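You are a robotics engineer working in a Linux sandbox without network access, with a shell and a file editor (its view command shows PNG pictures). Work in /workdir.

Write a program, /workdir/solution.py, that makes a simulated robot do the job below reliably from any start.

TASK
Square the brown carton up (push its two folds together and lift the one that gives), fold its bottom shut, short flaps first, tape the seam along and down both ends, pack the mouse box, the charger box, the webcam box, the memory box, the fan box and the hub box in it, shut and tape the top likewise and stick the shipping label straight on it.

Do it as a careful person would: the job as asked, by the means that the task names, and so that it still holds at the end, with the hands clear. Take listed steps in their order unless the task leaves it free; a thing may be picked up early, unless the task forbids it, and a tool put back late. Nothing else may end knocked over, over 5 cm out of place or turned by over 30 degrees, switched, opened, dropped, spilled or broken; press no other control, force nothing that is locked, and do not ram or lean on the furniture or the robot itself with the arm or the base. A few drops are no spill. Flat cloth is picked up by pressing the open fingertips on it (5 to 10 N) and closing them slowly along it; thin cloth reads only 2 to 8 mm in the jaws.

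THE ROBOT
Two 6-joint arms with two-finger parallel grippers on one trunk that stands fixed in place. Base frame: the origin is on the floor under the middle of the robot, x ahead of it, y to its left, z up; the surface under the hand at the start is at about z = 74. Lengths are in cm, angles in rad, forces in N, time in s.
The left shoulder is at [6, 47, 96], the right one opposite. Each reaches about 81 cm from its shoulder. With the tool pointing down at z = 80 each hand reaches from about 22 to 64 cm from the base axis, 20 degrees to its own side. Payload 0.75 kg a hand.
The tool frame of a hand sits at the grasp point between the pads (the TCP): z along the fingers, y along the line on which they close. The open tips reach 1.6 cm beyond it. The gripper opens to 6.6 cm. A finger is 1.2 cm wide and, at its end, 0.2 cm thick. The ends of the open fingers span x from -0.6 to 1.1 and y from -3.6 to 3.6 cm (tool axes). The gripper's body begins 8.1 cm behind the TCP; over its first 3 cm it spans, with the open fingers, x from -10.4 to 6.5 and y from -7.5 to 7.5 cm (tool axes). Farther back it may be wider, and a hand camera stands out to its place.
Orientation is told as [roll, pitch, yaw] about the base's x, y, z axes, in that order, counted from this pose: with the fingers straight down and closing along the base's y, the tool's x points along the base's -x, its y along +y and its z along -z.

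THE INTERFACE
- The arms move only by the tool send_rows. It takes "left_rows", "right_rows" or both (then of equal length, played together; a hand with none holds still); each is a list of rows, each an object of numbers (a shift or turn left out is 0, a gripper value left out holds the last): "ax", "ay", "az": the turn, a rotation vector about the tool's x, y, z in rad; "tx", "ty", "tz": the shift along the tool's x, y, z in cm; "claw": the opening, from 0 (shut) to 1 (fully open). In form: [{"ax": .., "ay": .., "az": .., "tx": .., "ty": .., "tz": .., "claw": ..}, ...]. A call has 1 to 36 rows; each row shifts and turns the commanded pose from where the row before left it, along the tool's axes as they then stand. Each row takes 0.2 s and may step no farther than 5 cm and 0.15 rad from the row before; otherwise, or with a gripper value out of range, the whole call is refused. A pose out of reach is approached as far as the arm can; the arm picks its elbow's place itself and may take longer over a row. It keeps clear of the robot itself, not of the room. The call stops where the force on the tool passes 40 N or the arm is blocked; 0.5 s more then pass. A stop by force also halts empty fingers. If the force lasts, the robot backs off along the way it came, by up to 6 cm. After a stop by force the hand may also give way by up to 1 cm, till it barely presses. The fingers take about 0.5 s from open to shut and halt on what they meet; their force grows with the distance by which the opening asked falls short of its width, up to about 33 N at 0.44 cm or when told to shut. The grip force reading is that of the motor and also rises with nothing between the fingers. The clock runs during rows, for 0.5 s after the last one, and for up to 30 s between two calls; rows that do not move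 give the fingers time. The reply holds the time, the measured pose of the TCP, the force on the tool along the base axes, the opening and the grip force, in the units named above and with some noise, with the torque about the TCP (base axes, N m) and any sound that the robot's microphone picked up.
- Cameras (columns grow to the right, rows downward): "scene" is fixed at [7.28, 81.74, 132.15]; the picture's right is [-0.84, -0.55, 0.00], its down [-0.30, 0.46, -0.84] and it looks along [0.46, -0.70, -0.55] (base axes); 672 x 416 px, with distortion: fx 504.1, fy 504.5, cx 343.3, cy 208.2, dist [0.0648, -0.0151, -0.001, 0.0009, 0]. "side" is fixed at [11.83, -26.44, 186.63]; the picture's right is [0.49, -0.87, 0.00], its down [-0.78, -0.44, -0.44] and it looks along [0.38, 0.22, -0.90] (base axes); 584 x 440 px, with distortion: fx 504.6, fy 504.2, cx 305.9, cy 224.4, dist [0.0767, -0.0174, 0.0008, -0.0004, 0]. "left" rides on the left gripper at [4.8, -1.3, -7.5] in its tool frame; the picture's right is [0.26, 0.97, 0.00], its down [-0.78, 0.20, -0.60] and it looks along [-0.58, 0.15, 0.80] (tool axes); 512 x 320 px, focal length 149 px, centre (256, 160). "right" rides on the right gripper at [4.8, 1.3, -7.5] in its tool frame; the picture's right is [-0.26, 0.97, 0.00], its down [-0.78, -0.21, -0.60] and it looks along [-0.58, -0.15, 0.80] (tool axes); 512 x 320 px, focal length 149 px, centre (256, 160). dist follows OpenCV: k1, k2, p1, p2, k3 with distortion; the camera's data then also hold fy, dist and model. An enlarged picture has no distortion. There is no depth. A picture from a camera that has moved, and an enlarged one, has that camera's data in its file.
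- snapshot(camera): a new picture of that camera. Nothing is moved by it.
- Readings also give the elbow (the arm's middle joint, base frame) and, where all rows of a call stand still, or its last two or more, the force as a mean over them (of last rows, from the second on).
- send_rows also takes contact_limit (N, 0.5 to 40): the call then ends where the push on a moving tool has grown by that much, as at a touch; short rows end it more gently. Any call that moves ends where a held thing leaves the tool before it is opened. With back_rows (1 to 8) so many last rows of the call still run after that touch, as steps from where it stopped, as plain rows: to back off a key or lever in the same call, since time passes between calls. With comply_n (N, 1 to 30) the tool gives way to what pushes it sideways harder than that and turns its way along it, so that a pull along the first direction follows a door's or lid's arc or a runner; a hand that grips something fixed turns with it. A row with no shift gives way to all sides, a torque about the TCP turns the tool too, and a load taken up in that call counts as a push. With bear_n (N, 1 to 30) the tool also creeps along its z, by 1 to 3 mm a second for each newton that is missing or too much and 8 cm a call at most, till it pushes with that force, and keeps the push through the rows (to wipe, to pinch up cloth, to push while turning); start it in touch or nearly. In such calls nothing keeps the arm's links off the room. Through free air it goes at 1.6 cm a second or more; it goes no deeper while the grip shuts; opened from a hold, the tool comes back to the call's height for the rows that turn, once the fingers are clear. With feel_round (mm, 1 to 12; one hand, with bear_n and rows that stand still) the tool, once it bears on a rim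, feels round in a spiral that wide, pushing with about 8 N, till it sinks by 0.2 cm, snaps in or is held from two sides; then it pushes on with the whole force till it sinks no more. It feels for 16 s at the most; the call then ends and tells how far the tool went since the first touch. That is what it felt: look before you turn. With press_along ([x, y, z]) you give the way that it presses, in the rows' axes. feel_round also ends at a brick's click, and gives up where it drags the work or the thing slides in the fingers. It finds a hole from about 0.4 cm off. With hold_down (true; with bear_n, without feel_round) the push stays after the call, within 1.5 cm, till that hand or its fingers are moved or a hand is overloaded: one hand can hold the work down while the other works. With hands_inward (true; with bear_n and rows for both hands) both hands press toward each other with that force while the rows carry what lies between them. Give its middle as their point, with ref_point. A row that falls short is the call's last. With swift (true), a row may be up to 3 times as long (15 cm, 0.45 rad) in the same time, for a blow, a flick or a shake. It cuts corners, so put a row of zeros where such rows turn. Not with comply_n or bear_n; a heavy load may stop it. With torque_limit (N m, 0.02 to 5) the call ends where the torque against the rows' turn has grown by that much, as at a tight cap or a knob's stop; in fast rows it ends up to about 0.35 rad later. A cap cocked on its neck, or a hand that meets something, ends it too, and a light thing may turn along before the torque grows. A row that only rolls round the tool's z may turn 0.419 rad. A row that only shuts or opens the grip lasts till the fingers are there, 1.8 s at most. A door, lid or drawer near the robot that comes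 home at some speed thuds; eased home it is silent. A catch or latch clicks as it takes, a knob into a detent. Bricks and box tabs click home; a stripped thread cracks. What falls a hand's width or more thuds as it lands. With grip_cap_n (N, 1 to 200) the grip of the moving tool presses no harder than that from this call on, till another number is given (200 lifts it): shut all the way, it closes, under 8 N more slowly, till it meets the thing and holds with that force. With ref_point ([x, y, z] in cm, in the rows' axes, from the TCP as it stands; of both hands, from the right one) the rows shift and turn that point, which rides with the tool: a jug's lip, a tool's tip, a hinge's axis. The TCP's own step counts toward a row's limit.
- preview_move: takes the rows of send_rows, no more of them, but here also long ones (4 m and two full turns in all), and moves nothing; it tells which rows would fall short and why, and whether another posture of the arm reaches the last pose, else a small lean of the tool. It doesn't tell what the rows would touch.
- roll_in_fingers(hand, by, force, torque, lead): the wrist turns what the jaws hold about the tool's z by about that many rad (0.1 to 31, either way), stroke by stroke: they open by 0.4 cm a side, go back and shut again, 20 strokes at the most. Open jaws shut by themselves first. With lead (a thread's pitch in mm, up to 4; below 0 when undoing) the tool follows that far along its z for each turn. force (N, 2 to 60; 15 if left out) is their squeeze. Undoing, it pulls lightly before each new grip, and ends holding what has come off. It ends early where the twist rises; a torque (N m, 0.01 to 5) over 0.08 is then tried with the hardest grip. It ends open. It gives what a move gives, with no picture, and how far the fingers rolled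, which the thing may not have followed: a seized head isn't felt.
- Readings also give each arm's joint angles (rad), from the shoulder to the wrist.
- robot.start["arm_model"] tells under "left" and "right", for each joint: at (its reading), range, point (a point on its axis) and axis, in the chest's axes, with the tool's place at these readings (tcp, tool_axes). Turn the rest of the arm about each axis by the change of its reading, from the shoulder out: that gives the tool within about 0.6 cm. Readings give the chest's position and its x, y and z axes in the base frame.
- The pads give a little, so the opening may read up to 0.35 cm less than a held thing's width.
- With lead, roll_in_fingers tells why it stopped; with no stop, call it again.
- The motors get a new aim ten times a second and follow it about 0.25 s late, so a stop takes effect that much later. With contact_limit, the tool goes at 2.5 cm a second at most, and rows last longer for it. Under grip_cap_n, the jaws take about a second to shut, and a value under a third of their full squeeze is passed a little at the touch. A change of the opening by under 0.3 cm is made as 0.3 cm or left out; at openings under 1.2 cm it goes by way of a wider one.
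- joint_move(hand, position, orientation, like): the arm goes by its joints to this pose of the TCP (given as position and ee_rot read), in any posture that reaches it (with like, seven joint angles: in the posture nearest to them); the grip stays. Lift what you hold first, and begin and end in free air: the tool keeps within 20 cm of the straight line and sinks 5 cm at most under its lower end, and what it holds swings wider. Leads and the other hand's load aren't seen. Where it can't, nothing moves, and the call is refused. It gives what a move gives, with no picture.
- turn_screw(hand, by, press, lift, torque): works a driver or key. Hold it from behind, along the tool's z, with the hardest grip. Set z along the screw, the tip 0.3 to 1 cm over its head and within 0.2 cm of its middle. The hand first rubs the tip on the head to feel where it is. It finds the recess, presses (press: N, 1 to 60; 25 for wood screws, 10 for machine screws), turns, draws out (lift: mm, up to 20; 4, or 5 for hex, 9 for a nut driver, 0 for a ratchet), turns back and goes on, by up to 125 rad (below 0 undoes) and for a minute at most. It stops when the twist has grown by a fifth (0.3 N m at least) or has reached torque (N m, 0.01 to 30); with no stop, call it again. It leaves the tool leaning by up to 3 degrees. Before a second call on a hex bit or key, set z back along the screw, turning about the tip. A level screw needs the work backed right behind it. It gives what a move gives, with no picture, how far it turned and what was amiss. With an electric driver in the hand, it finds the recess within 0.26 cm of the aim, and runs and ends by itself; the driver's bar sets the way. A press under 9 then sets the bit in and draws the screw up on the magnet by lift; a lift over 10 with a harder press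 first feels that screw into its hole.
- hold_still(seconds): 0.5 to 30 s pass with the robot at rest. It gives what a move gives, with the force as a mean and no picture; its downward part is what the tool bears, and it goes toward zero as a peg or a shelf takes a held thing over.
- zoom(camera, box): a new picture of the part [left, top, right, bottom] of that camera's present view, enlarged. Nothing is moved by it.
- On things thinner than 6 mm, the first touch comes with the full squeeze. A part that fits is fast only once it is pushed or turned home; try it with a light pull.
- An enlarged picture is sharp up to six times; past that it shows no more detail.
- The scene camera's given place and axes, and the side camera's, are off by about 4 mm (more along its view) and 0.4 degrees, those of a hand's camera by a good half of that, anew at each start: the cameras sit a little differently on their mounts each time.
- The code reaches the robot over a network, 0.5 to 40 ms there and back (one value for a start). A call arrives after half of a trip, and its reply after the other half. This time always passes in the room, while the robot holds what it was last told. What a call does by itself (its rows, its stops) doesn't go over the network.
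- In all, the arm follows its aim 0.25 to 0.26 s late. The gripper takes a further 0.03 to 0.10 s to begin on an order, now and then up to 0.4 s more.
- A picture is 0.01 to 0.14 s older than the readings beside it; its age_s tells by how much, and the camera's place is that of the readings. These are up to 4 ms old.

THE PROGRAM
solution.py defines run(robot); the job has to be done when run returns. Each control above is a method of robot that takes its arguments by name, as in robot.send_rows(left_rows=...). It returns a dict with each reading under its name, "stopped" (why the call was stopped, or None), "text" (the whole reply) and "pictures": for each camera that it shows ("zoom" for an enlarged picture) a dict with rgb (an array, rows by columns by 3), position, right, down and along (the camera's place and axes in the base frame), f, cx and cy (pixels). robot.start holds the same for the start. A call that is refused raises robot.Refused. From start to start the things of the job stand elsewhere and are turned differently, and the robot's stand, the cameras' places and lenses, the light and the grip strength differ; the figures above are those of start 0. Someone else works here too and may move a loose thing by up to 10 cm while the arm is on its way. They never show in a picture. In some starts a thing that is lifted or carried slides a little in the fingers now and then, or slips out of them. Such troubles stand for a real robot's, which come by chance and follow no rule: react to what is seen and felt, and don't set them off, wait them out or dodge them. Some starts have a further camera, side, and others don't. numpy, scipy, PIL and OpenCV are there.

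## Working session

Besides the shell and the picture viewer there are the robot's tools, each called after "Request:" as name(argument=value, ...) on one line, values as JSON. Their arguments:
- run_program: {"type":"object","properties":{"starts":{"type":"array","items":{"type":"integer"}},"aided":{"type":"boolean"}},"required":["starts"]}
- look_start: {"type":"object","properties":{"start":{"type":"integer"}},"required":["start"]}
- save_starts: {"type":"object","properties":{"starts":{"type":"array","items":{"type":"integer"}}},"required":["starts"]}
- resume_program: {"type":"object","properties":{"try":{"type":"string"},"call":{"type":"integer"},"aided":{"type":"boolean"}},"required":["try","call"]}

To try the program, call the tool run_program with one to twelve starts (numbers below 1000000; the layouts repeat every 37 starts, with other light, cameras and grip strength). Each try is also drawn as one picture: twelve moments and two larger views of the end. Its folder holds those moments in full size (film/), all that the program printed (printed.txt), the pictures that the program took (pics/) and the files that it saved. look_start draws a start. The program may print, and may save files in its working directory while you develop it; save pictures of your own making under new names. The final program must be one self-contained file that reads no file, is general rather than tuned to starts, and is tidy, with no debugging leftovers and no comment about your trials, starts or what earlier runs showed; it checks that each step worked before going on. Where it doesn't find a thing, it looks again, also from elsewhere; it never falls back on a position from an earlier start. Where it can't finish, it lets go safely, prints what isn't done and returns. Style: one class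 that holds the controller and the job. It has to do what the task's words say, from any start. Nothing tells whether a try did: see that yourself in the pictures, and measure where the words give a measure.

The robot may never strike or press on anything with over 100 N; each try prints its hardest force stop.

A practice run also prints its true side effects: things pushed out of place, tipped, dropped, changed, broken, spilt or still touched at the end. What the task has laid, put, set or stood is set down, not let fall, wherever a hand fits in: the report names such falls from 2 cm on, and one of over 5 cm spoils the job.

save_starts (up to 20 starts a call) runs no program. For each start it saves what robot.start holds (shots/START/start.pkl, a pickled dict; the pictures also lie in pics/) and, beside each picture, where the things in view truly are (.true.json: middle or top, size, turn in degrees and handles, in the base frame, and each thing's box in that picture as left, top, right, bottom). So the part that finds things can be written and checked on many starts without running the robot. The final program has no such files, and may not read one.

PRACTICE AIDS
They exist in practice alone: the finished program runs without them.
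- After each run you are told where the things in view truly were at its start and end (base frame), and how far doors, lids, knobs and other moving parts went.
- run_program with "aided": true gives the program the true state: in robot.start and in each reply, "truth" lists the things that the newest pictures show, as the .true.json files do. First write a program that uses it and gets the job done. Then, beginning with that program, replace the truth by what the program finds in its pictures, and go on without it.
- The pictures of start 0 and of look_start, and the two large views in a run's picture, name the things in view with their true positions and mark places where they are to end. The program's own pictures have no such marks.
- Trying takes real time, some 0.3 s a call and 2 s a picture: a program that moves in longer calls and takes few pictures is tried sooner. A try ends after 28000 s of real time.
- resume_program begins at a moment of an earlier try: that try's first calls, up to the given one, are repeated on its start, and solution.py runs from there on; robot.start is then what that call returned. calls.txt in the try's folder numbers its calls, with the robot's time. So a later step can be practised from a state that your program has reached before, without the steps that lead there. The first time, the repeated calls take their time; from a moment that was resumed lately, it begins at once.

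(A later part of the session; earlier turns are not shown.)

```bash
cd /workdir && cat p/g_job*
```

```text
    # ------------------------------------------------------------ the boxes

    def lay_out_work(self):
        """Chooses the places where the carton is opened, stood up, taped and packed, clear of the tape gun.

        If the gun lies so far to the left that the arm could not hold it out over the carton, it is to move over a little.
        """
        gun, feeder = self.things['gun'], solids_of(self.things['feeder'])
        solids = solids_of(gun)
        edge = corners(solids)[..., 1].max()
        shift = np.clip(edge + 16, 0, min(3.8, gap_between(lattice(solids, 1), feeder) - 1)) if edge > -14.5 else 0
        self.gun_home, edge = shifted(gun.pose, -shift * ACROSS), edge - shift
        self.stand_place, self.tape_place = vec(38.3, max(0, edge + 16), 0), vec(37.6, max(-6, edge + 10), 0)
        self.packing_place = vec(37.5, np.clip(edge + 24, 6, 9.5), 0)
        for y in max(9, edge + 31) + np.arange(10):
            self.flat_place = vec(44.3, y, TABLE), turn(UP * np.radians(-100))
            hand = hand_points(compose(self.flat_place, at_fold(-1, 28.5, .1, .55)), FULL_OPENING)
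            if gap_between(hand + shift * ACROSS, solids) > 1:
                break

    def work_room(self):
        """The room that the carton and the left hand need."""
        y = self.flat_place[0][1]
        return np.array([block((0, -90, 70), (110, max(27, y + 16), 99)), block((0, 0, 77), (110, y + 19, 99)),
                         block((28, 0, 78), (44, 47, 99))])

    def room_for(self, hand, pose, opening, others, spare=.8):
        """How much room the hand has at a box, up to 1 cm; below zero if it cannot get there with reach to spare."""
        farther = shifted(pose, spare * unit(pose[0] - SHOULDER[hand]))
        if self.posture(hand, [shifted(farther, 7 * UP), farther, pose]) is None:
            return -1
        points = hand_points(pose, opening)
        return min(1, gap_between(points, np.vstack([PLATFORM, others])), points[-len(BODY_POINTS):, 2].min() - TABLE - .5)

    def best_grasp(self, hand, name):
        """The cost, the pose in the box's axes and the opening of the best way to take a box."""
        item, size, others, best = self.things[name], BOXES[name], self.solids(name), (9, None, None)
        for lean, flip in itertools.product(LEANS, range(4)):
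            if awkwardness(lean) >= best[0]:
                break
            for shift in {0, -np.sign(lean[0]) * (size[flip % 2] / 2 - 1.6)}:
                way = gripping(size, flip, .5, shift, *lean)
                room = self.room_for(hand, compose(item.pose, way[0]), way[1], others) if way else -1
                cost = awkwardness(lean) + .02 * abs(shift) + 2 * (1 - room)
                if room > .1 and cost < best[0]:
                    best = cost, *way
        return best

    def packing_grasp(self, name, things):
        """The box's pose, turned so that it can be taken for packing, and how it is taken; None if it cannot."""
        plan, size, names = PACKING[name], BOXES[name], list(PACKING)
        grasp, opening = gripping(size, 2, plan.lift, plan.shift)
        others = np.vstack([solids_of(things[other]) for other in names[names.index(name) + 1:] + ['carton']])
        poses = [compose(things[name].pose, (0 * UP, turn(UP * SQUARE * flip))) for flip in range(0, 4, 1 if size[0] == size[1] else 2)]
        rooms = [self.room_for(LEFT, compose(pose, grasp), opening, others) for pose in poses]
        return (poses[np.argmax(rooms)], grasp, opening) if max(rooms) > .4 else None

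    def in_the_way(self, name):
        points = lattice(solids_of(self.things[name]), 2)
        return gap_between(points, self.work_room()) < 0 or not self.packing_grasp(name, self.things)

    def free_places(self, name):
        """Poses on the table where the box is out of the way and can be taken for packing."""
        size, found = BOXES[name], []
        others = np.vstack([self.solids(name), grown(self.work_room(), -.7)])
        places = grid(vec(46, 48, TABLE + size[2] / 2), 13.5, 18, 1.5).reshape(-1, 3)
        off_wood = np.clip(places[:, 1] + 6 - self.wood_end, 0, 6) * (3 if name == 'charger' else .3)
        for yaw in np.radians(np.arange(0, 180, 30)):
            points = lattice(solids_of(thing(name, 0 * UP, yaw)), 2.5)
            gaps = distances((places[:, None] + points).reshape(-1, 3), others).min(0).reshape(len(places), -1).min(1)
            costs = np.abs(gaps - 2.8) - .04 * np.minimum(places[:, 1], 54) + off_wood
            found += [(cost, place, yaw) for cost, gap, place in zip(costs, gaps, places) if gap > 1.5]
        settled = [other for other in BOXES if other != name and other in self.things and not self.in_the_way(other)]
        for _, place, yaw in sorted(found, key=lambda entry: entry[0]):
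            things = {**self.things, name: thing(name, place, yaw)}
            if all(self.packing_grasp(other, things) for other in [name] + settled):
                yield from ((place, turn(UP * angle)) for angle in (yaw, yaw + np.pi))

    def handover_places(self, name):
        """Poses on top of the flat carton where the left hand can take over a box from the right one."""
        carton = self.things['carton'].pose
        places = [compose(carton, (vec(u, v, 1.15 + BOXES[name][2] / 2), np.eye(3)))[0] for u in range(0, 17, 2) for v in (-4, 0, 4)]
        for place in sorted(places, key=lambda place: norm(place[:2] - (40, 4))):
            yield from ((place, turn(UP * yaw)) for yaw in np.radians(np.arange(0, 360, 30)))

    def take_box(self, hand, name, grasp, opening):
        frame = self.close_in(hand, name, grasp, opening, 3)
        if self.room_for(hand, compose(frame, grasp), opening, self.solids(name), 0) < -.1:
            raise RuntimeError(f'there is no room for the fingers at the {name} box')
        self.move({hand: [grasp]}, 6, frame)
        if norm(self.lag(hand)) > 1.2:
            raise RuntimeError(f'the fingers do not get round the {name} box')
        self.grip(hand, 0)
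        place, axes = compose(inverse(self.at(hand)), frame)
        across = np.abs(axes[1, :2]).argmax()
        if abs(self.width(hand) + .1 - BOXES[name][across]) > .45:
            raise RuntimeError(f'the {name} box is not in the fingers')
        aligned = turn(np.cross(axes[:, across], ACROSS * np.sign(axes[1, across]))) @ axes
        self.things[name].pose = compose(self.at(hand), (place * (1, 0, 1), aligned))
        self.hold(hand, name, 1.)
        self.move({hand: [shifted(self.aim(hand), 7 * UP)]}, 12)

    def set_box_down(self, hand):
        """Sets the held box down out of the way, or within the reach of the left hand."""
        name = self.arm[hand].held
        opening, others = min(FULL_OPENING, self.width(hand) + 1.5), self.solids(name)
        for place in self.free_places(name) if hand == LEFT else self.handover_places(name):
            pose = self.holding(hand, place)
            if self.room_for(hand, pose, opening, others) > .3:
                break
        else:
            raise RuntimeError(f'there is no free place for the {name} box')
        self.approach(hand, [shifted(pose, 7 * UP), pose])
        self.move({hand: [shifted(pose, 2 * UP)]}, 10)
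        self.settle(hand, within=.3)
        self.move({hand: [pose]}, 4)
        self.release(hand, opening)
        self.things[name].pose = place
        self.move({hand: [shifted(pose, 7 * UP)]}, 12)
        self.find(name, [hand])

    def move_box(self, names):
        """Moves the one of these boxes that is easiest to take."""
        for hand in HANDS:
            name, (_, grasp, opening) = min(((name, self.best_grasp(hand, name)) for name in names), key=lambda entry: entry[1][0])
            if grasp:
                self.park(*(other for other in HANDS if other != hand))
                self.take_box(hand, name, grasp, opening)
                return self.set_box_down(hand)
        raise RuntimeError(f'neither hand can take the {names[0]} box')

    def make_room(self):
        for _ in range(2 * len(BOXES)):
            names = [name for name in BOXES if self.in_the_way(name)]
            if not names:
                return self.slide_gun_home()
            self.move_box(names)
        raise RuntimeError('the boxes are still in the way')

    def in_carton(self, name):
        place = compose(inverse(self.things['carton'].pose), self.things[name].pose)[0]
        return (np.abs(place) < (HALF_LENGTH, HALF_WIDTH, SHORT_HINGE - 1)).all()

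    def pack(self, name):
        """Sets a box down in the carton. One that has fallen in is set down anew if the fingers can get at it."""
        plan = PACKING[name]
        self.park(RIGHT)
        if not self.packing_grasp(name, self.things):
            if self.in_carton(name) and not self.best_grasp(LEFT, name)[1]:
                del self.things[name]
                return
            self.move_box([name])
        self.things[name].pose, grasp, opening = self.packing_grasp(name, self.things)
        self.take_box(LEFT, name, grasp, opening)
        carton, planned = self.things['carton'].pose, compose(packed(name), grasp)
        height = CARRYING_HEIGHT - carton[0][2]
        over = lifted(shifted(planned, plan.aside * ACROSS), height)
        entry = vec(over[0][0] / 2, 19, height), over[1]
        self.approach(LEFT, [entry, over, planned], carton)
        carton = self.find('carton', [LEFT]).pose
        self.move({LEFT: [over]}, 15, carton)
        self.gauge(LEFT, vec(.7, .05, .7, .02, .15, .02))
        slid = self.arm[LEFT].grasp[0] - inverse(grasp)[0]
        if norm(slid) > 1.2 or norm(turn_of(self.arm[LEFT].grasp[1] @ grasp[1])) > .2:
            raise RuntimeError(f'the {name} box has slid in the fingers')
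        goal = shifted(planned, -planned[1] @ slid)
        above = shifted(goal, (5.6 if plan.aside else 4) * UP)
        self.move({LEFT: [shifted(above, plan.aside * ACROSS)]}, 10, carton)
        self.settle(LEFT, within=.15)
        self.move({LEFT: [above, goal]}, 4, carton)
        if self.lag(LEFT)[2] > 1.2:
            raise RuntimeError(f'the {name} box does not go down into the carton')
        self.release(LEFT, self.width(LEFT) + .9)
        self.things[name].pose = compose(carton, (plan.place + (FLOOR + BOXES[name][2] / 2) * UP, turn(UP * heading(plan.way))))
        self.move({LEFT: [lifted(goal, height)]}, 10, carton)
        self.check_packed(name)
        del self.things[name]
        self.move({LEFT: [entry]}, 15, carton)

    def check_packed(self, name):
        item = self.things[name]
        views = self.look(item.pose[0], 9, [LEFT])
        if max(search(item, [view], [evidence(view, item, self.solids(name))], 2, [0])[1] for view in views) < .2:
            raise RuntimeError(f'the {name} box does not lie at its place in the carton')

    # ------------------------------------------------------------ squaring the carton up

    def touch(self, hand, frames):
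        """A pose of the fingertips on the flat carton that they can keep while it slides through these poses."""
        middle, along = (0, range(-8, 3, 2)) if hand == LEFT else (22, range(20, 25, 2))
        for u, v in sorted(itertools.product(along, range(-10, 11, 2)), key=lambda at: np.hypot(at[0] - middle, at[1])):
            for lean in 0, .1:
                pose = fingertips(vec(u, v, 1.1), mix(-UP, SIDE[hand] * AHEAD, lean), -ACROSS)
                run = [compose(frame, shifted(pose, rise * UP)) for frame in frames for rise in (5, 0)]
                if min(place[0] for place, _ in run) > min(31, frames[0][0][0]) and self.posture(hand, run) is not None:
                    return pose
        return None

    def drag_carton(self):
        """Slides the flat carton, under the fingertips, to where both hands have room at its folds."""
        for _ in range(5):
            start, end = self.things['carton'].pose, self.flat_place
            askew = norm(turn_of(start[1] @ end[1].T)) > .08
            if norm(start[0] - end[0]) < 1.5 and not askew:
                return
            between = start[0] + (end[0] - start[0]) * ACROSS, start[1]
            ways = [(HANDS, [between, end]), (HANDS, [(start[0], end[1])]), ([LEFT], [between, (end[0] - 5 * AHEAD, start[1])])]
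            for hands, frames in ways if askew else [([LEFT], [between, (end[0], start[1])])]:
                touches = {hand: self.touch(hand, [start] + frames) for hand in hands}
                if all(touches.values()):
                    break
            else:
                raise RuntimeError('the flat carton is out of reach')

            def at(rise, *frames):
                return {hand: [compose(frame, shifted(pose, rise * UP)) for frame in frames] for hand, pose in touches.items()}

            start = self.hover('carton', {hand: [shifted(pose, 5 * UP), pose] for hand, pose in touches.items()}, 3)
            self.move(at(1.5, start), 10)
            self.move(at(-.7, start), 3)
            self.move(at(-.7, *frames), 4)
            self.move(at(5, frames[-1]), 4)
            self.things['carton'].pose = frames[-1]
            self.find('carton', hands)
        raise RuntimeError('the flat carton does not come along')

    def break_open(self):
        """Pushes the two folds together and lifts the right one."""
        self.drag_carton()
        frame = self.hover('carton', {LEFT: [at_fold(1, -12.5, 7, .35), at_fold(1, -11, .2, .35)],
                                      RIGHT: [at_fold(-1, 28.5, 7, .55), at_fold(-1, 28.5, .1, .55), under_wall(75)]}, FULL_OPENING)
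        self.move({LEFT: [at_fold(1, -12.5, 1, .35)], RIGHT: [at_fold(-1, 28.5, 1, .55)]}, 8, frame)
        self.settle(*HANDS)
        self.move({LEFT: [at_fold(1, -12.3, .3, .35), at_fold(1, -11.2, .35, .35)],
                   RIGHT: [at_fold(-1, 28.3, .2, .55), at_fold(-1, 26.1, .3, .55)]}, 2, frame)
        self.move({RIGHT: [at_fold(-1, 25.2, 1.8, .55), at_fold(-1, 24.4, 3.6, .6), under_wall(18, 15.5, 2.2)]}, 2, frame)
        rise = (25, 15, 1.9), (35, 14.5, 1.3), (45, 14, .9), (55, 14, .6), (65, 14, .6), (78, 14, .6)
        self.move({LEFT: [at_fold(1, -11, 1 + angle / 78, max(.35, np.radians(angle - 38))) for angle, _, _ in rise],
                   RIGHT: [under_wall(*step) for step in rise]}, 4, frame)
        frame = shifted(frame, min(0, self.stand_place[1] + 11 - frame[0][1]) * ACROSS)
        self.move({LEFT: [at_fold(1, -11, 2, .7)], RIGHT: [under_wall(*rise[-1])]}, 4, frame)
        self.wait(3)
        self.move({RIGHT: [under_wall(angle, 14) for angle in (60, 45, 30, 21)]}, 5, frame)
        self.move({LEFT: [at_fold(1, -14, 5, .6), at_fold(1, -16, 14, .5)]}, 10, frame)
        self.things['carton'].pose, self.things['carton'].angles[0] = frame, np.radians(58)
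        if self.find('carton', HANDS, [0]).angles[0] > np.radians(78):
            raise RuntimeError('neither fold gives')

    def bend_past_square(self, push):
        """Pins the lying carton down, and holds its wall at this angle till the creases have set."""
        frame = self.hover('carton', {LEFT: [pinning(8, 3), pinning(0)]}, 0)
< truncated lines 252-438 >
...e shoulder."""
        others = np.vstack([PLATFORM, self.solids('gun')])
        points = np.vstack([lattice(shape('gun', ())[0], 3), hand_points(AT_HANDLE, 2)])
        hanging = compose((self.tape_place + vec(0, -20, 93), np.eye(3)), rolling(9, 0, 10))

        def way_along(pull):
            """It swings no more than the wrist needs."""
            way, swing = [home], 0
            for share, rise in (.2, 0), (.4, 0), (.6, 0), (.8, 0), (1, 0), (1, 4), (1, 9):
                for swing in np.arange(swing, 2, .1):
                    pose = compose(home, reared(share * pull + rise * UP, 1.1 * share + .015 * rise, swing))
                    if backward(RIGHT, compose(pose, AT_HANDLE), self.error[RIGHT], margin=.1) is not None:
                        break
                way.append(pose)
            return way + [hanging]

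        def merit(way):
            tools = [compose(pose, AT_HANDLE) for pose in way]
            if self.posture(RIGHT, tools) is None:
                return -99
            levers = [norm((np.array([place - WRIST_TO_TOOL * axes[:, 2], place]) - SHOULDER[RIGHT])[:, :2]) for place, axes in tools]
            room = min(gap_between(place + points @ axes.T, others) for place, axes in filled(way)[2:])
            return min(room, 2) - .3 * max(0, np.max(np.dot(levers, (1.53, .85))) - 125)

        return max((way_along(-length * mix(AHEAD, ACROSS, angle)) for length in (14, 18, 22, 26, 30) for angle in (0, .15, -.15, .3, .45)), key=merit)

    def grip_gun(self, load):
        left_at = self.things['gun'].pose
        frame = self.close_in(RIGHT, 'gun', AT_HANDLE, 4.6, 5)
        if norm(frame[0] - left_at[0]) > 2.5:
            self.gun_home = frame
        self.move({RIGHT: [AT_HANDLE]}, 6, frame)
        self.settle(RIGHT, within=.3)
        self.grip(RIGHT, 0)
        self.handle_width = self.width(RIGHT)
        if abs(self.handle_width - 2.1) > .3:
            raise RuntimeError('the tape gun is not in the fingers')
        self.hold(RIGHT, 'gun', load)

    def let_go_of_gun(self):
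        self.release(RIGHT, 4.6)
        self.things['gun'].pose = self.gun_home
        self.move({RIGHT: [shifted(self.aim(RIGHT), 12 * UP)]})
        self.find('gun', [RIGHT])

    def slide_gun_home(self):
        for _ in range(3):
            if apart(self.things['gun'].pose, self.gun_home) < 1:
                return
            self.grip_gun(0)
            self.move_gun([self.gun_home], 4)
            self.let_go_of_gun()
        if apart(self.things['gun'].pose, self.gun_home) > 2:
            raise RuntimeError('the tape gun does not come to its place')

    def take_gun(self):
        """Takes the gun by its handle and rears it up, so that it hangs from the fingers."""
        self.grip_gun(4.4)
        self.move_gun(self.rearing_way(self.things['gun'].pose)[1:], 8)

    def move_gun(self, poses, speed, frame=(np.zeros(3), np.eye(3))):
        self.move({RIGHT: [self.holding(RIGHT, pose) for pose in poses]}, speed, frame)

    def gauge_gun(self, side=-1):
        """Looks how the gun sits. It has twisted away from the end that it last pressed on, by as much as the jaws have opened."""
        arm = self.arm[RIGHT]
        twist = np.interp(self.width(RIGHT) - self.handle_width, (0, .23, .45, .7, 1.1), np.radians((0, 10, 17, 24, 32)))
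        arm.grasp = compose((0 * UP, turn(UP * (-side * twist - heading(-arm.grasp[1][:, 0])))), arm.grasp)
        self.things['gun'].pose = compose(self.at(RIGHT), arm.grasp)
        self.gauge(RIGHT, vec(1, .15, .5, .04, .12, .04))

    def put_gun_back(self):
        way = self.rearing_way(self.gun_home)[::-1]
        self.move_gun(way[:1], 10)
        self.gauge_gun()
        self.move_gun(way, 8)
        self.let_go_of_gun()

    def roll(self, speed, *steps):
        """Moves the hanging gun along the seam, as little askew as the wrist allows."""
        frame = self.things['carton'].pose
        for skew in np.arange(.05, .2, .02):
            poses = [compose(frame, rolling(*step, skew)) for step in steps]
            if backward(RIGHT, self.holding(RIGHT, poses[-1]), self.error[RIGHT], margin=.13) is not None:
                break
        self.move_gun(poses, speed)

    def roller_height(self):
        return compose(self.things['gun'].pose, (ROLLER, np.eye(3)))[0][2] - self.things['carton'].pose[0][2] - LID

    def feel_roller(self):
        """While the roller bears on the lid, learns how far the gun has slid through the fingers."""
        arm = self.arm[RIGHT]
        arm.grasp = compose(arm.grasp, ((self.roller_height() - 1.2) * AHEAD, np.eye(3)))

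    def tape_end(self, side, tilt, torque):
        """Rolls the tape up the far end (side 1) or down the near one.

        A straight grip gives way before the roller presses enough, so the hand turns on till the handle jams in it.
        """
        heights = [-4.6, -1.25][::side]
        self.roll(6, (13.3 * side, -3.3 - .8 * side, tilt))
        self.settle(RIGHT, within=.35)
        free, inward = self.aim(RIGHT), -side * self.things['carton'].pose[1][:, 0]
        rest, twist = self.reading['right_torque'][1], 0
        self.move({RIGHT: [shifted(free, 1.4 * inward)]}, 5)
        for _ in range(3):
            rise = (self.aim(RIGHT)[0] - free[0]) * UP
            while (lacking := torque - side * (rest - self.reading['right_torque'][1])) > .06:
                twist += np.clip(.2 * lacking, .035, .15)
                if twist > .65:
                    raise RuntimeError('the roller finds no hold on the end of the carton')
                self.move({RIGHT: [compose(shifted(free, rise + (1.4 + twist) * inward), (0 * UP, turn(UP * side * twist)))]}, 5)
            self.gauge_gun(side)
            for height in heights:
                way = height - self.roller_height()
                self.move({RIGHT: [shifted(self.aim(RIGHT), (way + np.clip(way, -.2, .2)) * UP)]}, 1.2)
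            if len(re.findall(r'\brip\b', self.reading['text'])) >= 2:
                break
            heights, torque = [height + .2 * np.sign(height + 2.5) for height in heights], torque + .1
        self.move({RIGHT: [lifted(free, self.aim(RIGHT)[0][2] + 2.5 - side)]}, 6)
        self.gauge_gun(side)

    def check_tape(self):
        """Makes sure that the seam and both ends are more orange than the card beside them."""
        frame, solids = self.things['carton'].pose, self.solids()
        path = np.array([(side * 11.4, 0, LID - down) for side in (1, -1) for down in (1.2, 2.7, 4.3)]
                        + [(along, 0, LID + .1) for along in np.arange(-9.9, 10, 1.8)])
        points = frame[0] + (path[:, None] + np.outer((-1.2, 1.2, -5, 5), ACROSS)) @ frame[1].T
        eyes = [frame[0] + frame[1] @ (23, across, height) for across in (-8, -12, -16) for height in (9, 13)]
        self.park(LEFT)
        self.peer(RIGHT, eyes, points[1].mean(0))
        views = self.look(points[1].mean(0), 8, [RIGHT])
        self.park(RIGHT)
        excess = []
        for view in views + self.look(frame[0] + LID * UP, 14):
            seen = in_sight(view, points.reshape(-1, 3) + .5 * UP, solids).reshape(-1, 4).all(1)
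            excess.append(seen * (sample(balanced(view)[1], project(view, points)) @ (.5, .5, -.5, -.5)))
        if np.max(excess, 0).min() < .05:
            raise RuntimeError('the tape does not run all along the seam and down both ends')

    def tape_seam(self):
        """Runs the tape up the far end, along the seam and down the near end."""
        self.close_long_flaps()
        self.take_gun()
        self.roll(10, (13.3, 3, 10))
        self.gauge_gun()
        frame = self.find('carton').pose
        self.tape_end(1, 8, 1.1)
        self.roll(5, (13, 3, 10), (10, 3, 10))
        self.roll(2.5, (10, -.3, 10))
        self.feel_roller()
        self.roll(3, (10, -.6, 10), (5, -.6, 10))
        self.move({LEFT: [leaning(1, vec(-2, across, LID + rise)) for across, rise in ((-1.3, 1.5), (5.5, 1.5), (5.5, -2))]}, 7, frame)
        self.roll(4, (-10.7, -.6, 10))
        self.feel_roller()
        self.roll(3, (-11, 1.5, 10), (-14, 1.5, 15))
        self.roll(8, (-14, .5, 35))
        self.tape_end(-1, 60, .87)
        self.roll(6, (-16, -2, 40), (-17, 9, 20))
        self.move({LEFT: [leaning(1, vec(-2, 16, LID + 8))]}, 15, frame)
        self.move_gun([shifted(rolling(-8, 12, -40), -16 * ACROSS)], 15, frame)
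        self.put_gun_back()
        self.slide_gun_home()
        self.find('carton')
        self.check_tape()

    def peel_label(self):
        """Takes the label by its free end, with the hand swung so that it can go on to the carton."""
        feeder = self.things['feeder'].pose
        onward = compose(inverse(feeder), self.things['carton'].pose)

        def way(swing):
            return [at_label(point, swing) for point in PEELING] + [compose(onward, at_label(point, swing)) for point in LAYING]

        def merit(swing):
            """The hand needs room, and its wrist should not have to straighten."""
            run = [compose(feeder, pose) for pose in way(swing)]
            joints = self.posture(RIGHT, run)
            if joints is None:
                return -9
            bend = np.abs(self.track(RIGHT, filled(run), joints))[:, 4].min()
            return min(1.5, gap_between(hand_points(run[1], 3), np.vstack([PLATFORM, self.solids('feeder')]))) + min(1, 4 * bend)

        self.park(LEFT)
        self.swing = max((-.5, .5, -.25, .25, -.75, .75, 0), key=merit)
        peel = way(self.swing)[:len(PEELING)]
        feeder = self.hover('feeder', {RIGHT: way(self.swing)}, 3)
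        self.move({RIGHT: peel[1:2]}, 10, feeder)
        self.settle(RIGHT)
        self.move({RIGHT: peel[2:3]}, 5, feeder)
        self.settle(RIGHT, within=.15)
        self.grip(RIGHT, 0)
        self.move({RIGHT: peel[3:]}, 3, feeder)
        left_behind = self.spot('feeder', self.things['feeder'], self.look(feeder[0], 12))
        if left_behind and left_behind.colour > .45:
            raise RuntimeError('the label is still on its feeder')

    def lay_label(self):
        """Lays the label beside the tape from its far edge on; the left hand holds it while the right one lets go."""
        frame = self.find('carton').pose
        lay = [at_label(point, self.swing) for point in LAYING]
        hold = [leaning(1, LABEL_EDGE + vec(-2.5, 1, rise), .7) for rise in (7, 2, -.8)]
        self.approach(RIGHT, lay, frame)
        self.move({RIGHT: lay[1:2]}, 10, frame)
        self.settle(RIGHT, within=.15)
        self.move({RIGHT: lay[2:]}, 3, frame)
        self.approach(LEFT, hold, frame, 0)
        self.move({LEFT: hold[1:]}, 5, frame)
        self.grip(RIGHT, 1.3)
        self.move({RIGHT: [shifted(lay[-1], way) for way in (vec(-3, 0, .3), vec(-5, 0, 8))]}, 4, frame)
        self.move({LEFT: hold[:1]}, 8, frame)
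        self.park(LEFT)

    def press_label(self):
        dabs = [fingertips(LABEL_EDGE + vec(along, 0, rise), mix(-UP, AHEAD, .5), -AHEAD)
                for along in np.linspace(-.7, -10.7, 9) for rise in (1, -.5, 1)]
        frame = self.hover('carton', {RIGHT: [shifted(dabs[0], 4 * UP)] + dabs}, 4)
        self.move({RIGHT: dabs[:1]}, 8, frame)
        self.move({RIGHT: dabs[1:]}, 3, frame)
        self.move({RIGHT: [shifted(dabs[-1], 6 * UP)]}, 8, frame)
        self.park(RIGHT)
        place, axes = compose(self.find('carton').pose, (LABEL_EDGE - LABEL[0] / 2 * AHEAD, np.eye(3)))
        label = self.spot('label', thing('label', place, axes=axes), self.look(place, 11))
        if not label or norm(turn_of(label.pose[1] @ axes.T)) > .15:
            raise RuntimeError('the label does not lie straight on the carton')

    # ------------------------------------------------------------ the whole job

    def steps(self):
        return [('find the things', self.survey),
                ('make room', self.make_room),
                ('square the carton up', self.square_up),
                ('stand it up', self.stand_up),
                ('fold the short bottom flaps', self.fold_bottom_short_flaps),
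                ('shut and tape the bottom', self.tape_seam),
                ('turn the carton over', self.turn_over),
                ('spread its long flaps', self.spread_long_flaps),
                *((f'pack the {name} box', functools.partial(self.pack, name)) for name in PACKING),
                ('fold the short top flaps', self.fold_top_short_flaps),
                ('push the carton to the tape gun', self.shove_to_tape_place),
                ('shut and tape the top', self.tape_seam),
                ('peel the label off', self.peel_label),
                ('lay it on the carton', self.lay_label),
                ('press it down', self.press_label),
                ('take the hands away', functools.partial(self.park, *HANDS))]

    def back_off(self, hand):
        """Draws the hand back from what it may touch: along its fingers if it can, then upward."""
        for rise in 0, 4:
            pose = self.aim(hand)
            for way in rise * UP - 5 * pose[1][:, 2], 3 * UP - 3 * pose[1][:, 2], 5 * UP:
                if self.track(hand, straight(pose, shifted(pose, way), 4), self.arm[hand].wish):
                    self.move({hand: [shifted(pose, way)]}, 6)
                    break

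    def free_hand(self, hand):
        """Puts down what the hand holds, or looks where it has fallen, and draws the hand back."""
        name, width = self.arm[hand].held, self.width(hand)
        if name == 'gun' and width > 1.5:
            self.back_off(hand)
            return self.put_gun_back()
        if name in BOXES and width > 1.5:
            return self.set_box_down(hand)
        if name == 'carton' and width > .1:
            self.move({hand: [shifted(self.aim(hand), (TABLE - corners(solids_of(self.things[name]))[..., 2].min()) * UP)]}, 4)
        if name or width > .1:
            self.release(hand, min(FULL_OPENING, width + 1.5))
        self.back_off(hand)
        if name not in (None, 'carton'):
            self.find_fallen(name, hand)

    def recover(self):
        """Takes the hands away, and looks at the carton anew."""
        for hand in LEFT, RIGHT:
            self.free_hand(hand)
        self.park(*HANDS)
        if 'carton' in self.things:
            self.find('carton', loose=range(5))

    def attempt(self, *actions):
        """Whether the actions went through."""
        try:
            for action in actions:
                action()
        except Exception as trouble:
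            print('Trouble:', trouble)
            return False
        return True

    def work(self):
        steps = self.steps()
        for done, (_, step) in enumerate(steps):
            if not self.attempt(step) and not any(self.attempt(self.recover, step) for _ in range(RETRIES)):
                self.attempt(self.recover)
                return print('Not done:', '; '.join(title for title, _ in steps[done:]))


def run(robot):
    Packer(robot).work()
```

```bash
cd /workdir && sed -n 250,440p p/g_job*
```

```text
        """Pins the lying carton down, and holds its wall at this angle till the creases have set."""
        frame = self.hover('carton', {LEFT: [pinning(8, 3), pinning(0)]}, 0)
        self.move({LEFT: [pinning(4, 2), pinning(2)]}, 8, frame)
        self.settle(LEFT, within=.3)
        self.move({LEFT: [pinning(-.2)]}, 3, frame)
        angles = np.linspace(80 - np.degrees(self.things['carton'].angles[0]), push, 16)
        sweep = [under_wall(angles[0], 18)] + [under_wall(angle) for angle in angles]
        self.approach(RIGHT, sweep, frame, FULL_OPENING)
        self.move({RIGHT: sweep}, 8, frame)
        self.wait(10)
        self.move({RIGHT: [under_wall(angle) for angle in np.linspace(push, 60, 10)]}, 8, frame)
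        self.move({LEFT: [pinning(2), pinning(6, 3), pinning(20, 3)], RIGHT: [under_wall(55, radius) for radius in (14, 17, 22)]}, 8, frame)
        self.things['carton'].angles[0] = 0

    def square_up(self):
        if self.things['carton'].angles[0] > np.radians(78):
            self.break_open()
        push = 142.
        for _ in range(5):
            self.bend_past_square(push)
            carton = self.find('carton', [RIGHT], [0])
            if carton.angles[0] < np.radians(2.5):
                place, axes = compose(carton.pose, lying_middle(carton.angles[0]))
                self.things['carton'] = thing('tube', place, 0, carton.angles, axes)
                return
            push += min(np.degrees(carton.angles[0]), 6)
        raise RuntimeError('the carton does not stay square')

    # ------------------------------------------------------------ folding

    def pinch(self, hand):
        """Takes the tube by the flap of its left wall."""
        side = SIDE[hand]
        frame = self.hover('carton', {hand: [pinching(side, 5.5), pinching(side)]}, 5)
        self.move({hand: [pinching(side, 3)]}, 10, frame)
        self.settle(hand)
        self.move({hand: [pinching(side)]}, 6, frame)
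        self.grip(hand, 0)
        if not .1 < self.width(hand) < .6:
            raise RuntimeError('the flap is not in the fingers')
        self.hold(hand, 'carton')

    def let_go_of_flap(self, hand):
        self.release(hand, 4.6)
        self.move({hand: [compose(self.aim(hand), (-6 * UP, np.eye(3)))]}, 10)

    def carry_tube(self, hand, poses):
        self.move({hand: [compose(pose, pinching(SIDE[hand])) for pose in poses[:-1]]}, 8)
        self.move({hand: [compose(poses[-1], pinching(SIDE[hand]))]}, 4)

    def stand_up(self):
        self.park(LEFT)
        self.pinch(RIGHT)
        place, axes = self.things['carton'].pose
        standing = self.stand_place + (TABLE + REST_HEIGHT['tube'] + .1) * UP, turn(-UP * SQUARE)
        self.carry_tube(RIGHT, [(place + 4 * UP, axes), (at_height((place + standing[0]) / 2, 92), axes @ turn(-.5 * AHEAD)),
                                shifted(standing, 4 * UP), standing])
        self.let_go_of_flap(RIGHT)
        self.things['carton'].pose = shifted(standing, -.1 * UP)
        self.find('carton', [RIGHT], [0])

    def fold_short_flap(self, hand):
        """Bends a short flap of the tube in, so far that it stays shut, while the other hand holds the tube."""
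        side, index = SIDE[hand], 2 if hand == LEFT else 1
        out = -side * AHEAD
        start = shifted(at_short_corner(side, 0, 6.8, 6.55), 1.5 * out)
        for push in 161, 165, 168:
            sweep = [at_short_corner(side, *step) for step in ((50, 6.3), (70, 5.5), (90,), (115,), (135,), (push,))]
            frame = self.things['carton'].pose
            self.approach(hand, [shifted(start, 6 * UP + 1.5 * out), start] + sweep, frame, 0)
            self.move({hand: [start]}, 12, frame)
            self.settle(hand)
            self.move({hand: [at_short_corner(side, angle, 6.8, 6.55) for angle in (0, 25)]}, 3, frame)
            self.move({hand: sweep}, 8, frame)
            self.wait(16)
            self.move({hand: [at_short_corner(side, *step) for step in ((120,), (90,), (40,), (15, 12))]}, 10, frame)
            self.things['carton'].angles[index] = np.radians(87)
            if self.find('carton', [hand], [0, index]).angles[index] > np.radians(82):
                return
        raise RuntimeError('a short flap does not stay down')

    def fold_bottom_short_flaps(self):
        self.pinch(RIGHT)
        self.fold_short_flap(LEFT)
        self.let_go_of_flap(RIGHT)
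        self.park(RIGHT)
        self.pinch(LEFT)
        self.fold_short_flap(RIGHT)
        self.park(RIGHT)
        place = self.things['carton'].pose[0]
        poses = [(place + 1.5 * UP, turn(UP * np.radians(yaw))) for yaw in (-90, -60, -30, 0)]
        end = at_height(self.tape_place, TABLE + REST_HEIGHT['tube']), poses[-1][1]
        self.carry_tube(LEFT, poses + [shifted(end, 1.5 * UP), end])
        self.let_go_of_flap(LEFT)
        self.things['carton'].pose = end
        self.find('carton', [LEFT], [0])

    def close_long_flaps(self):
        """Folds the long flaps down from both sides; the left hand stays across the seam."""
        carton = self.things['carton']
        if carton.angles[3:].min() > np.radians(80):
            frame = self.hover('carton', {LEFT: [behind_long_flap(1, 90, 9.2, down) for down in (-7, 2.3)]}, 0)
            return self.move({LEFT: [behind_long_flap(1, 90, 9.2, 2.3)]}, 4, frame)
        if carton.angles[3] < -.5:
            runs = {hand: [shifted(at_long_edge(side, -90), 3 * side * ACROSS + rise * UP) for rise in (9, 0)]
                    + [at_long_edge(side, angle) for angle in (-90, -75, -60, -45, -30, -15, 0)] for hand, side in SIDE.items()}
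        else:
            runs = {hand: [shifted(behind_long_flap(side, 0, 5), vec(0, out * side, rise)) for out, rise in ((4, 8), (1.5, 0))]
                    for hand, side in SIDE.items()}
        angles = 5, 15, 30, 45, 60, 75, 90
        runs[LEFT] += [behind_long_flap(1, angle, 5 + angle / 90, angle / 120) for angle in angles]
        runs[RIGHT] += [behind_long_flap(-1, angle, 5 - angle / 200, angle / 50) for angle in angles]
        frame = self.hover('carton', runs, 0)
        self.move({hand: run[1:2] for hand, run in runs.items()}, 10, frame)
        self.settle(*HANDS)
        self.move({hand: run[2:] for hand, run in runs.items()}, 5.5, frame)
        self.move({LEFT: [behind_long_flap(1, 90, radius, -.3) for radius in (7.2, 9.2)]}, 3, frame)
        self.move({LEFT: [behind_long_flap(1, 90, 9.2, 2.3)], RIGHT: [behind_long_flap(-1, 90, 4.5, -1)]}, 3, frame)
        self.move({RIGHT: [behind_long_flap(-1, 90, -7.5, -8)]}, 15, frame)
        self.things['carton'].angles[1:] = SQUARE
        if self.find('carton', [RIGHT], [0, 3, 4]).angles[3:].min() < np.radians(80):
            raise RuntimeError('the long flaps do not shut')

    def clamp_and_turn(self, start, end, height):
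        """Takes the carton between the fingertips of both hands and tips it a quarter turn toward the robot."""
        def both(*steps):
            return {hand: [clamping(side, *step) for step in steps] for hand, side in SIDE.items()}

        self.move(both((start, SQUARE, 2.5), (start, SQUARE, 1)))
        self.settle(*HANDS)
        self.move(both((start, SQUARE, -.6)), 3)
        self.move(both((at_height(start, height), SQUARE, -.6), (at_height(end, height), 0, -.6)), 8)
        self.move(both((end, 0, -.6)), 5)
        self.move(both((end, 0, 2)), 4)

    def turn_over(self):
        grip, crate = vec(2, 0, .7), at_height(self.packing_place, TABLE + REST_HEIGHT['crate'])
        frame = self.hover('carton', {hand: [clamping(side, grip + 10 * UP, SQUARE, 5), clamping(side, grip, SQUARE, 0), clamping(side, grip, 0, 0)]
                                      for hand, side in SIDE.items()}, 5.3)
        halfway = at_height(crate - 2.5 * AHEAD, 87.2)
        self.clamp_and_turn(compose(frame, (grip, np.eye(3)))[0], halfway, 95)
        again = halfway + 3.9 * AHEAD
        self.move({hand: [clamping(side, again + rise * UP, roll, 2.5) for roll, rise in ((0, 3), (SQUARE, 3))] for hand, side in SIDE.items()})
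        end = crate + vec(-2, 0, 3.3)
        self.clamp_and_turn(again, end, 92)
        self.move({hand: [clamping(side, end + 16 * UP, 0, 8)] for hand, side in SIDE.items()})
        self.things['carton'] = thing('crate', crate, 0, np.zeros(5))
        self.find('carton', HANDS)

    def bend_flaps(self, pose_at, angles, seconds, leave):
        """Bends two opposite flaps of the open carton with both hands, and holds them till they have set."""
        runs = {hand: [shifted(pose_at(side, angles[0]), 7 * UP)] + [pose_at(side, angle) for angle in angles] for hand, side in SIDE.items()}
        frame = self.hover('carton', runs, 0)
        self.move({hand: run[1:2] for hand, run in runs.items()}, 12, frame)
        self.settle(*HANDS)
        self.move({hand: run[2:] for hand, run in runs.items()}, 6, frame)
        self.wait(seconds)
        self.move({hand: [pose_at(side, angle) for angle in leave] + [shifted(pose_at(side, leave[-1] * .75), 8 * UP)]
                   for hand, side in SIDE.items()}, 8, frame)

    def spread_long_flaps(self):
        self.bend_flaps(inside_long_flap, np.linspace(15, -150, 12), 4, (-110, -85, -60))
        self.things['carton'].angles[3:] = -SQUARE
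        if self.find('carton', HANDS, [3, 4]).angles[3:].max() > np.radians(-70):
            raise RuntimeError('a long flap does not stay out')

    def fold_top_short_flaps(self):
        for push in 150, 154:
            self.bend_flaps(at_short_middle, np.linspace(-15, push, 9), 18, (85, 60))
            self.things['carton'].angles[1:3] = np.radians(87)
            if self.find('carton', HANDS, [1, 2]).angles[1:3].min() > np.radians(82):
                return
        raise RuntimeError('a short flap does not stay down')

    def shove_to_tape_place(self):
        self.park(RIGHT)
        frame = self.hover('carton', {LEFT: [shifted(shoving(12), 12 * UP), shoving(12), shoving(-10)]}, FULL_OPENING)
        end = vec(frame[0][0], self.tape_place[1], frame[0][2]), np.eye(3)
        self.move({LEFT: [shoving(12), shoving(1)]}, 10, frame)
        self.settle(LEFT)
        self.move({LEFT: [compose(frame, shoving(0)), compose(end, shoving(0))]}, 4)
        self.move({LEFT: [shoving(12), shifted(shoving(12), 12 * UP)]}, 10, end)
        self.things['carton'].pose = end
        self.find('carton', [LEFT])

    # ------------------------------------------------------------ tape and label

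    def rearing_way(self, home):
        """The way up from the gun's place that has most room and does not overtax the shoulder."""
        others = np.vstack([PLATFORM, self.solids('gun')])
        points = np.vstack([lattice(shape('gun', ())[0], 3), hand_points(AT_HANDLE, 2)])
```

```bash
cd /workdir && cat p/f_look* p/b_things*
```

```text
    # ------------------------------------------------------------ looking

    def picture(self, camera, box):
        joints = self.joints(camera) if camera in HANDS else None
        hidden = np.vstack([PLATFORM] + [grown(self.arm_solids(hand), .3) for hand in HANDS])
        view = view_of(camera, self.robot.zoom(camera=camera, box=box)['pictures']['zoom'], joints, hidden)
        view.pose, view.wood = camera_pose(view, self.error[camera]), self.wood.get(camera)
        return view

    def look(self, point, radius, hands=()):
        """Enlarged pictures of what is round the point, from the fixed cameras and from these hands."""
        views = []
        for camera, picture in self.cameras.items():
            if camera in hands or camera not in HANDS:
                eye, axes = compose(self.at(camera), self.mount[camera]) if camera in HANDS else self.mount[camera]
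                local, size = (point - eye) @ axes, vec(*picture['rgb'].shape[1::-1])
                scale = picture['f'] / max(local[2], 1)
                middle, half = local[:2] * scale + (picture['cx'], picture['cy']), radius * scale * vec(1.3, 1)
                low, high = np.clip([middle - half, middle + half], 0, size)
                if local[2] > 1 and (high - low).min() > 12:
                    views.append(self.picture(camera, np.r_[low, high].astype(int).tolist()))
        return views

    def look_around(self):
        """Pictures of the whole table, from the fixed cameras and from many postures of the free hands."""
        free = [hand for hand in HANDS if not self.arm[hand].held]
        self.park(*free)
        views = [view for point in ((48, 38, 76), (62, 3, 82), (48, -36, 76)) for view in self.look(vec(*point), 24)]
        for hand in free:
            for joints in CALIBRATION_POSTURES * MIRROR[hand]:
                if gap_between(hand_points(self.tool(hand, joints), FULL_OPENING), self.solids()) > 4:
                    self.travel(hand, joints)
                    self.wait(.5)
                    views.append(self.picture(hand, [76, 0, 436, 225]))
            self.park(hand)
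        return views

    def peer(self, hand, eyes, point):
        """Takes a hand's camera to the first of these places that it can reach, facing the point."""
        obstacles = self.obstacles(hand)
        for eye, roll in itertools.product(eyes, np.radians((0, 30, -30, 60, -60, 90, -90, 120, -120))):
            axes = axes_from(point - eye, np.cross(point - eye, UP)) @ turn(UP * roll) @ turn(-.35 * AHEAD)
            pose = compose((eye, axes), inverse(self.mount[hand]))
            joints = backward(hand, pose, self.error[hand], margin=.1)
            if joints is not None and gap_between(hand_points(pose, FULL_OPENING), obstacles) > 2:
                return self.travel(hand, joints, FULL_OPENING)
        raise RuntimeError('the hand finds no place to look from')

    def spot(self, name, item, views, half=None, loose=()):
        """The thing as the views show it, near its place or in a field round that; None if they do not."""
        axes = np.abs(item.pose[1].T)
        freedom = np.r_[axes @ ON_TABLE[:3], axes @ ON_TABLE[3:], [.1 * (i in loose) for i in range(len(item.angles))]]
        match = best_match(item, views, self.solids(name), freedom, half)
        return match if match and match.rating > (.87 if name == 'carton' else .97) else None

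    def find(self, name, hands=(), loose=()):
        """Looks where a thing is expected, then round about, then from many places."""
        item = self.things[name]
        ends = corners(solids_of(item)).reshape(-1, 3)
        middle, radius = ends.mean(0), norm(np.ptp(ends, axis=0)) * .45 + 3
        match = (self.spot(name, item, self.look(middle, radius, hands), None, loose)
                 or self.spot(name, item, self.look(middle, radius + 12, hands), (13, 13), loose)
                 or self.spot(name, item, self.look_around(), (35, 60), loose))
        if not match:
            raise RuntimeError(f'the {name} is not to be seen')
        self.things[name] = thing(match.kind, match.pose[0], 0, match.angles, match.pose[1])
        for hand, arm in self.arm.items():
            if arm.held == name:
                self.hold(hand, name, arm.load)
        return self.things[name]

    def find_fallen(self, name, hand):
        """Looks for a thing that has slipped out of the hand: on the table, or on what stands there."""
        place, axes = self.things[name].pose
        rest = TABLE + (BOXES[name][2] / 2 if name in BOXES else REST_HEIGHT[name])
        guesses = [thing(name, at_height(place, rest + height), heading(axes[:, 0])) for height in (0, .9, 3.2, 4.5)]
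        views = self.look(guesses[0].pose[0], 20, [hand])
        matches = (self.spot(name, guess, views, (14, 14)) for guess in guesses)
        match = max(filter(None, matches), key=lambda match: match.rating, default=None)
        self.things[name] = thing(name, match.pose[0], axes=match.pose[1]) if match else guesses[0]

    def hover(self, name, runs, opening=None):
        """Brings the hands to the first of their poses at a thing, and makes sure that it is there."""
        for _ in range(4):
            before = self.things[name].pose
            for hand, poses in runs.items():
                self.approach(hand, poses, before, opening)
            after = self.find(name, list(runs)).pose
            if apart(before, after) < 2:
                return after
        raise RuntimeError(f'the {name} does not stay in place')

    def close_in(self, hand, name, grasp, opening, height):
        """Brings the open fingers close above their place on a thing, and makes sure that it is still there."""
        for _ in range(3):
            frame = self.hover(name, {hand: [shifted(grasp, (height + 4) * UP), grasp]}, opening)
            self.move({hand: [shifted(grasp, height * UP)]}, 10, frame)
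            self.settle(hand)
            if apart(frame, self.find(name, [hand]).pose) < .6:
                return frame
        raise RuntimeError(f'the {name} does not stay in place')

    def gauge(self, hand, freedom):
        """Looks how the held thing sits in the fingers."""
        arm = self.arm[hand]
        item = self.things[arm.held]
        radius = norm(np.ptp(corners(solids_of(item)).reshape(-1, 3), axis=0)) / 2 + 3
        match = fit(item, self.look(item.pose[0], radius, [hand]), self.solids(arm.held), freedom, (2., 1., .5))
        if match.quality > .5:
            item.pose = match.pose
            self.hold(hand, arm.held, arm.load)

    def learn_table(self, views):
        """Learns the colour that the wood has in each camera, and where it gives way to the white table on the left."""
        def colours(points, images):
            return np.vstack([np.zeros((0, 3))] + [sample(image, project(view, points)[None])[0][in_sight(view, points)]
                                                   for view, image in images])

        for camera in self.cameras:
            seen = colours(grid(vec(50, -4, TABLE), 17, 52, 2).reshape(-1, 3), [(view, view.rgb) for view in views if view.camera == camera])
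            self.wood[camera] = np.median(np.vstack([seen, 255 * WOOD]), 0)
        for view in views:
            view.wood = self.wood[view.camera]
        images = [(view, np.dstack(balanced(view))) for view in views]
        for strip in grid(vec(50, 58, TABLE), 18, 16, 1):
            self.wood_end, saturation = strip[0, 1], colours(strip, images)[:, 1]
            if np.sum(saturation < .16) > .7 * len(saturation):
                break

    def survey(self):
        """Calibrates arms and cameras against each other, and finds the things."""
        for hand in HANDS:
            self.sync(hand)
        views = self.look_around()
        self.learn_table(views)
        rays = matched_rays(views)
        if adjust(views, self.error, rays, (.08, .04, .02, .01, .005, .003)) < 100:
            raise RuntimeError('the cameras share too little to be calibrated')
        self.things = {}
        fields = {'carton': ((40, 8), (22, 25)), 'gun': ((44, -32), (20, 28)), 'feeder': ((52, -46), (26, 24))}
        for name in 'mouse', 'webcam', 'memory', 'fan', 'charger', 'hub':
            fields[name] = (52, self.wood_end / 2 - 14), (24, self.wood_end / 2 + 10)
        for name, (middle, half) in fields.items():
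            guess = thing(name, (*middle, TABLE + (BOXES[name][2] / 2 if name in BOXES else REST_HEIGHT.get(name, 0))))
            if name == 'carton':
                guess = thing('lying', guess.pose[0], -SQUARE, (np.radians(88), 0, 0, 0, 0))
            match = self.spot(name, guess, views, half)
            if not match:
                raise RuntimeError(f'the {name} is not to be seen')
            self.things[name] = match
        for _ in range(2):
            adjust(views, self.error, rays, (.003, .002), list(self.things.values()))
            for name, item in self.things.items():
                self.things[name] = fit(item, views, self.solids(name), np.r_[ON_TABLE, 0 * item.angles], (.6, .4))
        self.things = {name: thing(item.kind, item.pose[0], 0, item.angles, item.pose[1]) for name, item in self.things.items()}
        self.lay_out_work()

# ---------------------------------------------------------------- the things
# A thing has a kind, a pose and, if it is the carton, the angles of its shear and of its upper
# flaps (far, near, left, right: 0 is upright, a quarter turn is shut).

BOXES = {'hub': vec(7.4, 3.6, 2.4), 'fan': vec(5.5, 5.5, 2.4), 'memory': vec(8, 4.2, 2),
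         'webcam': vec(7, 5, 4.6), 'mouse': vec(9.6, 5.6, 3.8), 'charger': vec(9, 4.8, 3.4)}
HALF_LENGTH, HALF_WIDTH, CARD, FLAP = 11., 8., .3, 8.1
SHORT_HINGE, LONG_HINGE, LID = 4.7, 5.1, 5.35
SQUARE = np.pi / 2
LABEL = vec(11.4, 7.6, .02)
ROLL, ROLLER = vec(3.6, .85, 0), vec(14.15, -5.05, 0)
REST_HEIGHT = {'lying': 0., 'tube': 13.1, 'crate': 5.2, 'gun': 2.9, 'feeder': 7.5}


def thing(kind, place, yaw=0., angles=(), axes=None):
    return SimpleNamespace(kind=kind, pose=(vec(*place), turn(UP * yaw) if axes is None else axes), angles=vec(*angles))


def carton_solids(angles, lower):
    """Walls and flaps round the carton's middle: x along the long walls, z along the tube."""
    across = mix(ACROSS, AHEAD, angles[0])
    walls = ((HALF_LENGTH * AHEAD, across, HALF_WIDTH, SHORT_HINGE), (-HALF_LENGTH * AHEAD, -across, HALF_WIDTH, SHORT_HINGE),
             (HALF_WIDTH * across, -AHEAD, HALF_LENGTH, LONG_HINGE), (-HALF_WIDTH * across, AHEAD, HALF_LENGTH, LONG_HINGE))
    solids = []
    for (middle, along, half, hinge), upper in zip(walls, angles[1:]):
        out = np.cross(along, UP)
        solids.append(block((0, -half, -hinge), (CARD, half, hinge), (middle, axes_from(UP, out))))
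        for up, angle in ((UP, upper), (-UP, lower)):
            pose = middle + CARD / 2 * out + hinge * up, axes_from(mix(up, -out, angle), mix(out, up, angle))
            solids.append(block((-CARD / 2, .2 - half, 0), (CARD / 2, half - .2, FLAP), pose))
    return np.array(solids)


def lying_middle(shear):
    """The pose of the tube in the axes of the wall that it lies on."""
    return HALF_WIDTH * mix(UP, AHEAD, shear) + (CARD + .05) * UP, turn(AHEAD * SQUARE)


def drum(middle, radius, half):
    return [block((-.96 * radius, -.27 * radius, -half), (.96 * radius, .27 * radius, half), (middle, turn(UP * angle)))
            for angle in np.arange(6) * np.pi / 6]


def shape(kind, angles):
    """A thing's solids and edges in its own axes, and those of the solids that have its colour."""
    if kind == 'gun':
        handle = np.array([block((-15.3, -2.65, -1.55), (-2.6, -.75, 1.55))])
        painted = np.vstack([handle, drum(ROLL, 5.4, 2.4)])
        rings = (ROLL + 2.4 * UP, 5.4), (ROLL - 2.4 * UP, 5.4), (ROLL + 2.45 * UP, 3.8), (ROLLER + 2.7 * UP, 1.1, 8)
        edges = np.vstack([box_edges(handle)] + [ring_edges(*ring) for ring in rings])
        return np.vstack([painted, drum(ROLLER, 1.2, 2.7)[::2]]), edges, painted
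    if kind == 'feeder':
        solids = np.array([block(-LABEL / 2, LABEL / 2), block((-3.3, -5.95, -7.5), (8.4, 5.95, -.1))])
        return solids, box_edges(solids), solids[:1]
    if kind == 'label':
        solids = np.array([block(-LABEL / 2, LABEL / 2)])
    elif kind in BOXES:
        solids = np.array([block(-BOXES[kind] / 2, BOXES[kind] / 2)])
    else:
        solids = carton_solids(angles, SQUARE if kind == 'crate' else 0)
    if kind == 'lying':
        solids = placed(solids, lying_middle(angles[0]))
    return solids, box_edges(solids, 2.5 if len(solids) == 1 else 4), solids


def solids_of(item):
    return placed(shape(item.kind, item.angles)[0], item.pose)


def nudged(item, by):
    """The thing shifted and turned along its own axes, with its angles changed."""
    place, axes = compose(item.pose, (by[:3], turn(by[3:6])))
    return thing(item.kind, place, angles=item.angles + by[6:], axes=axes)
```

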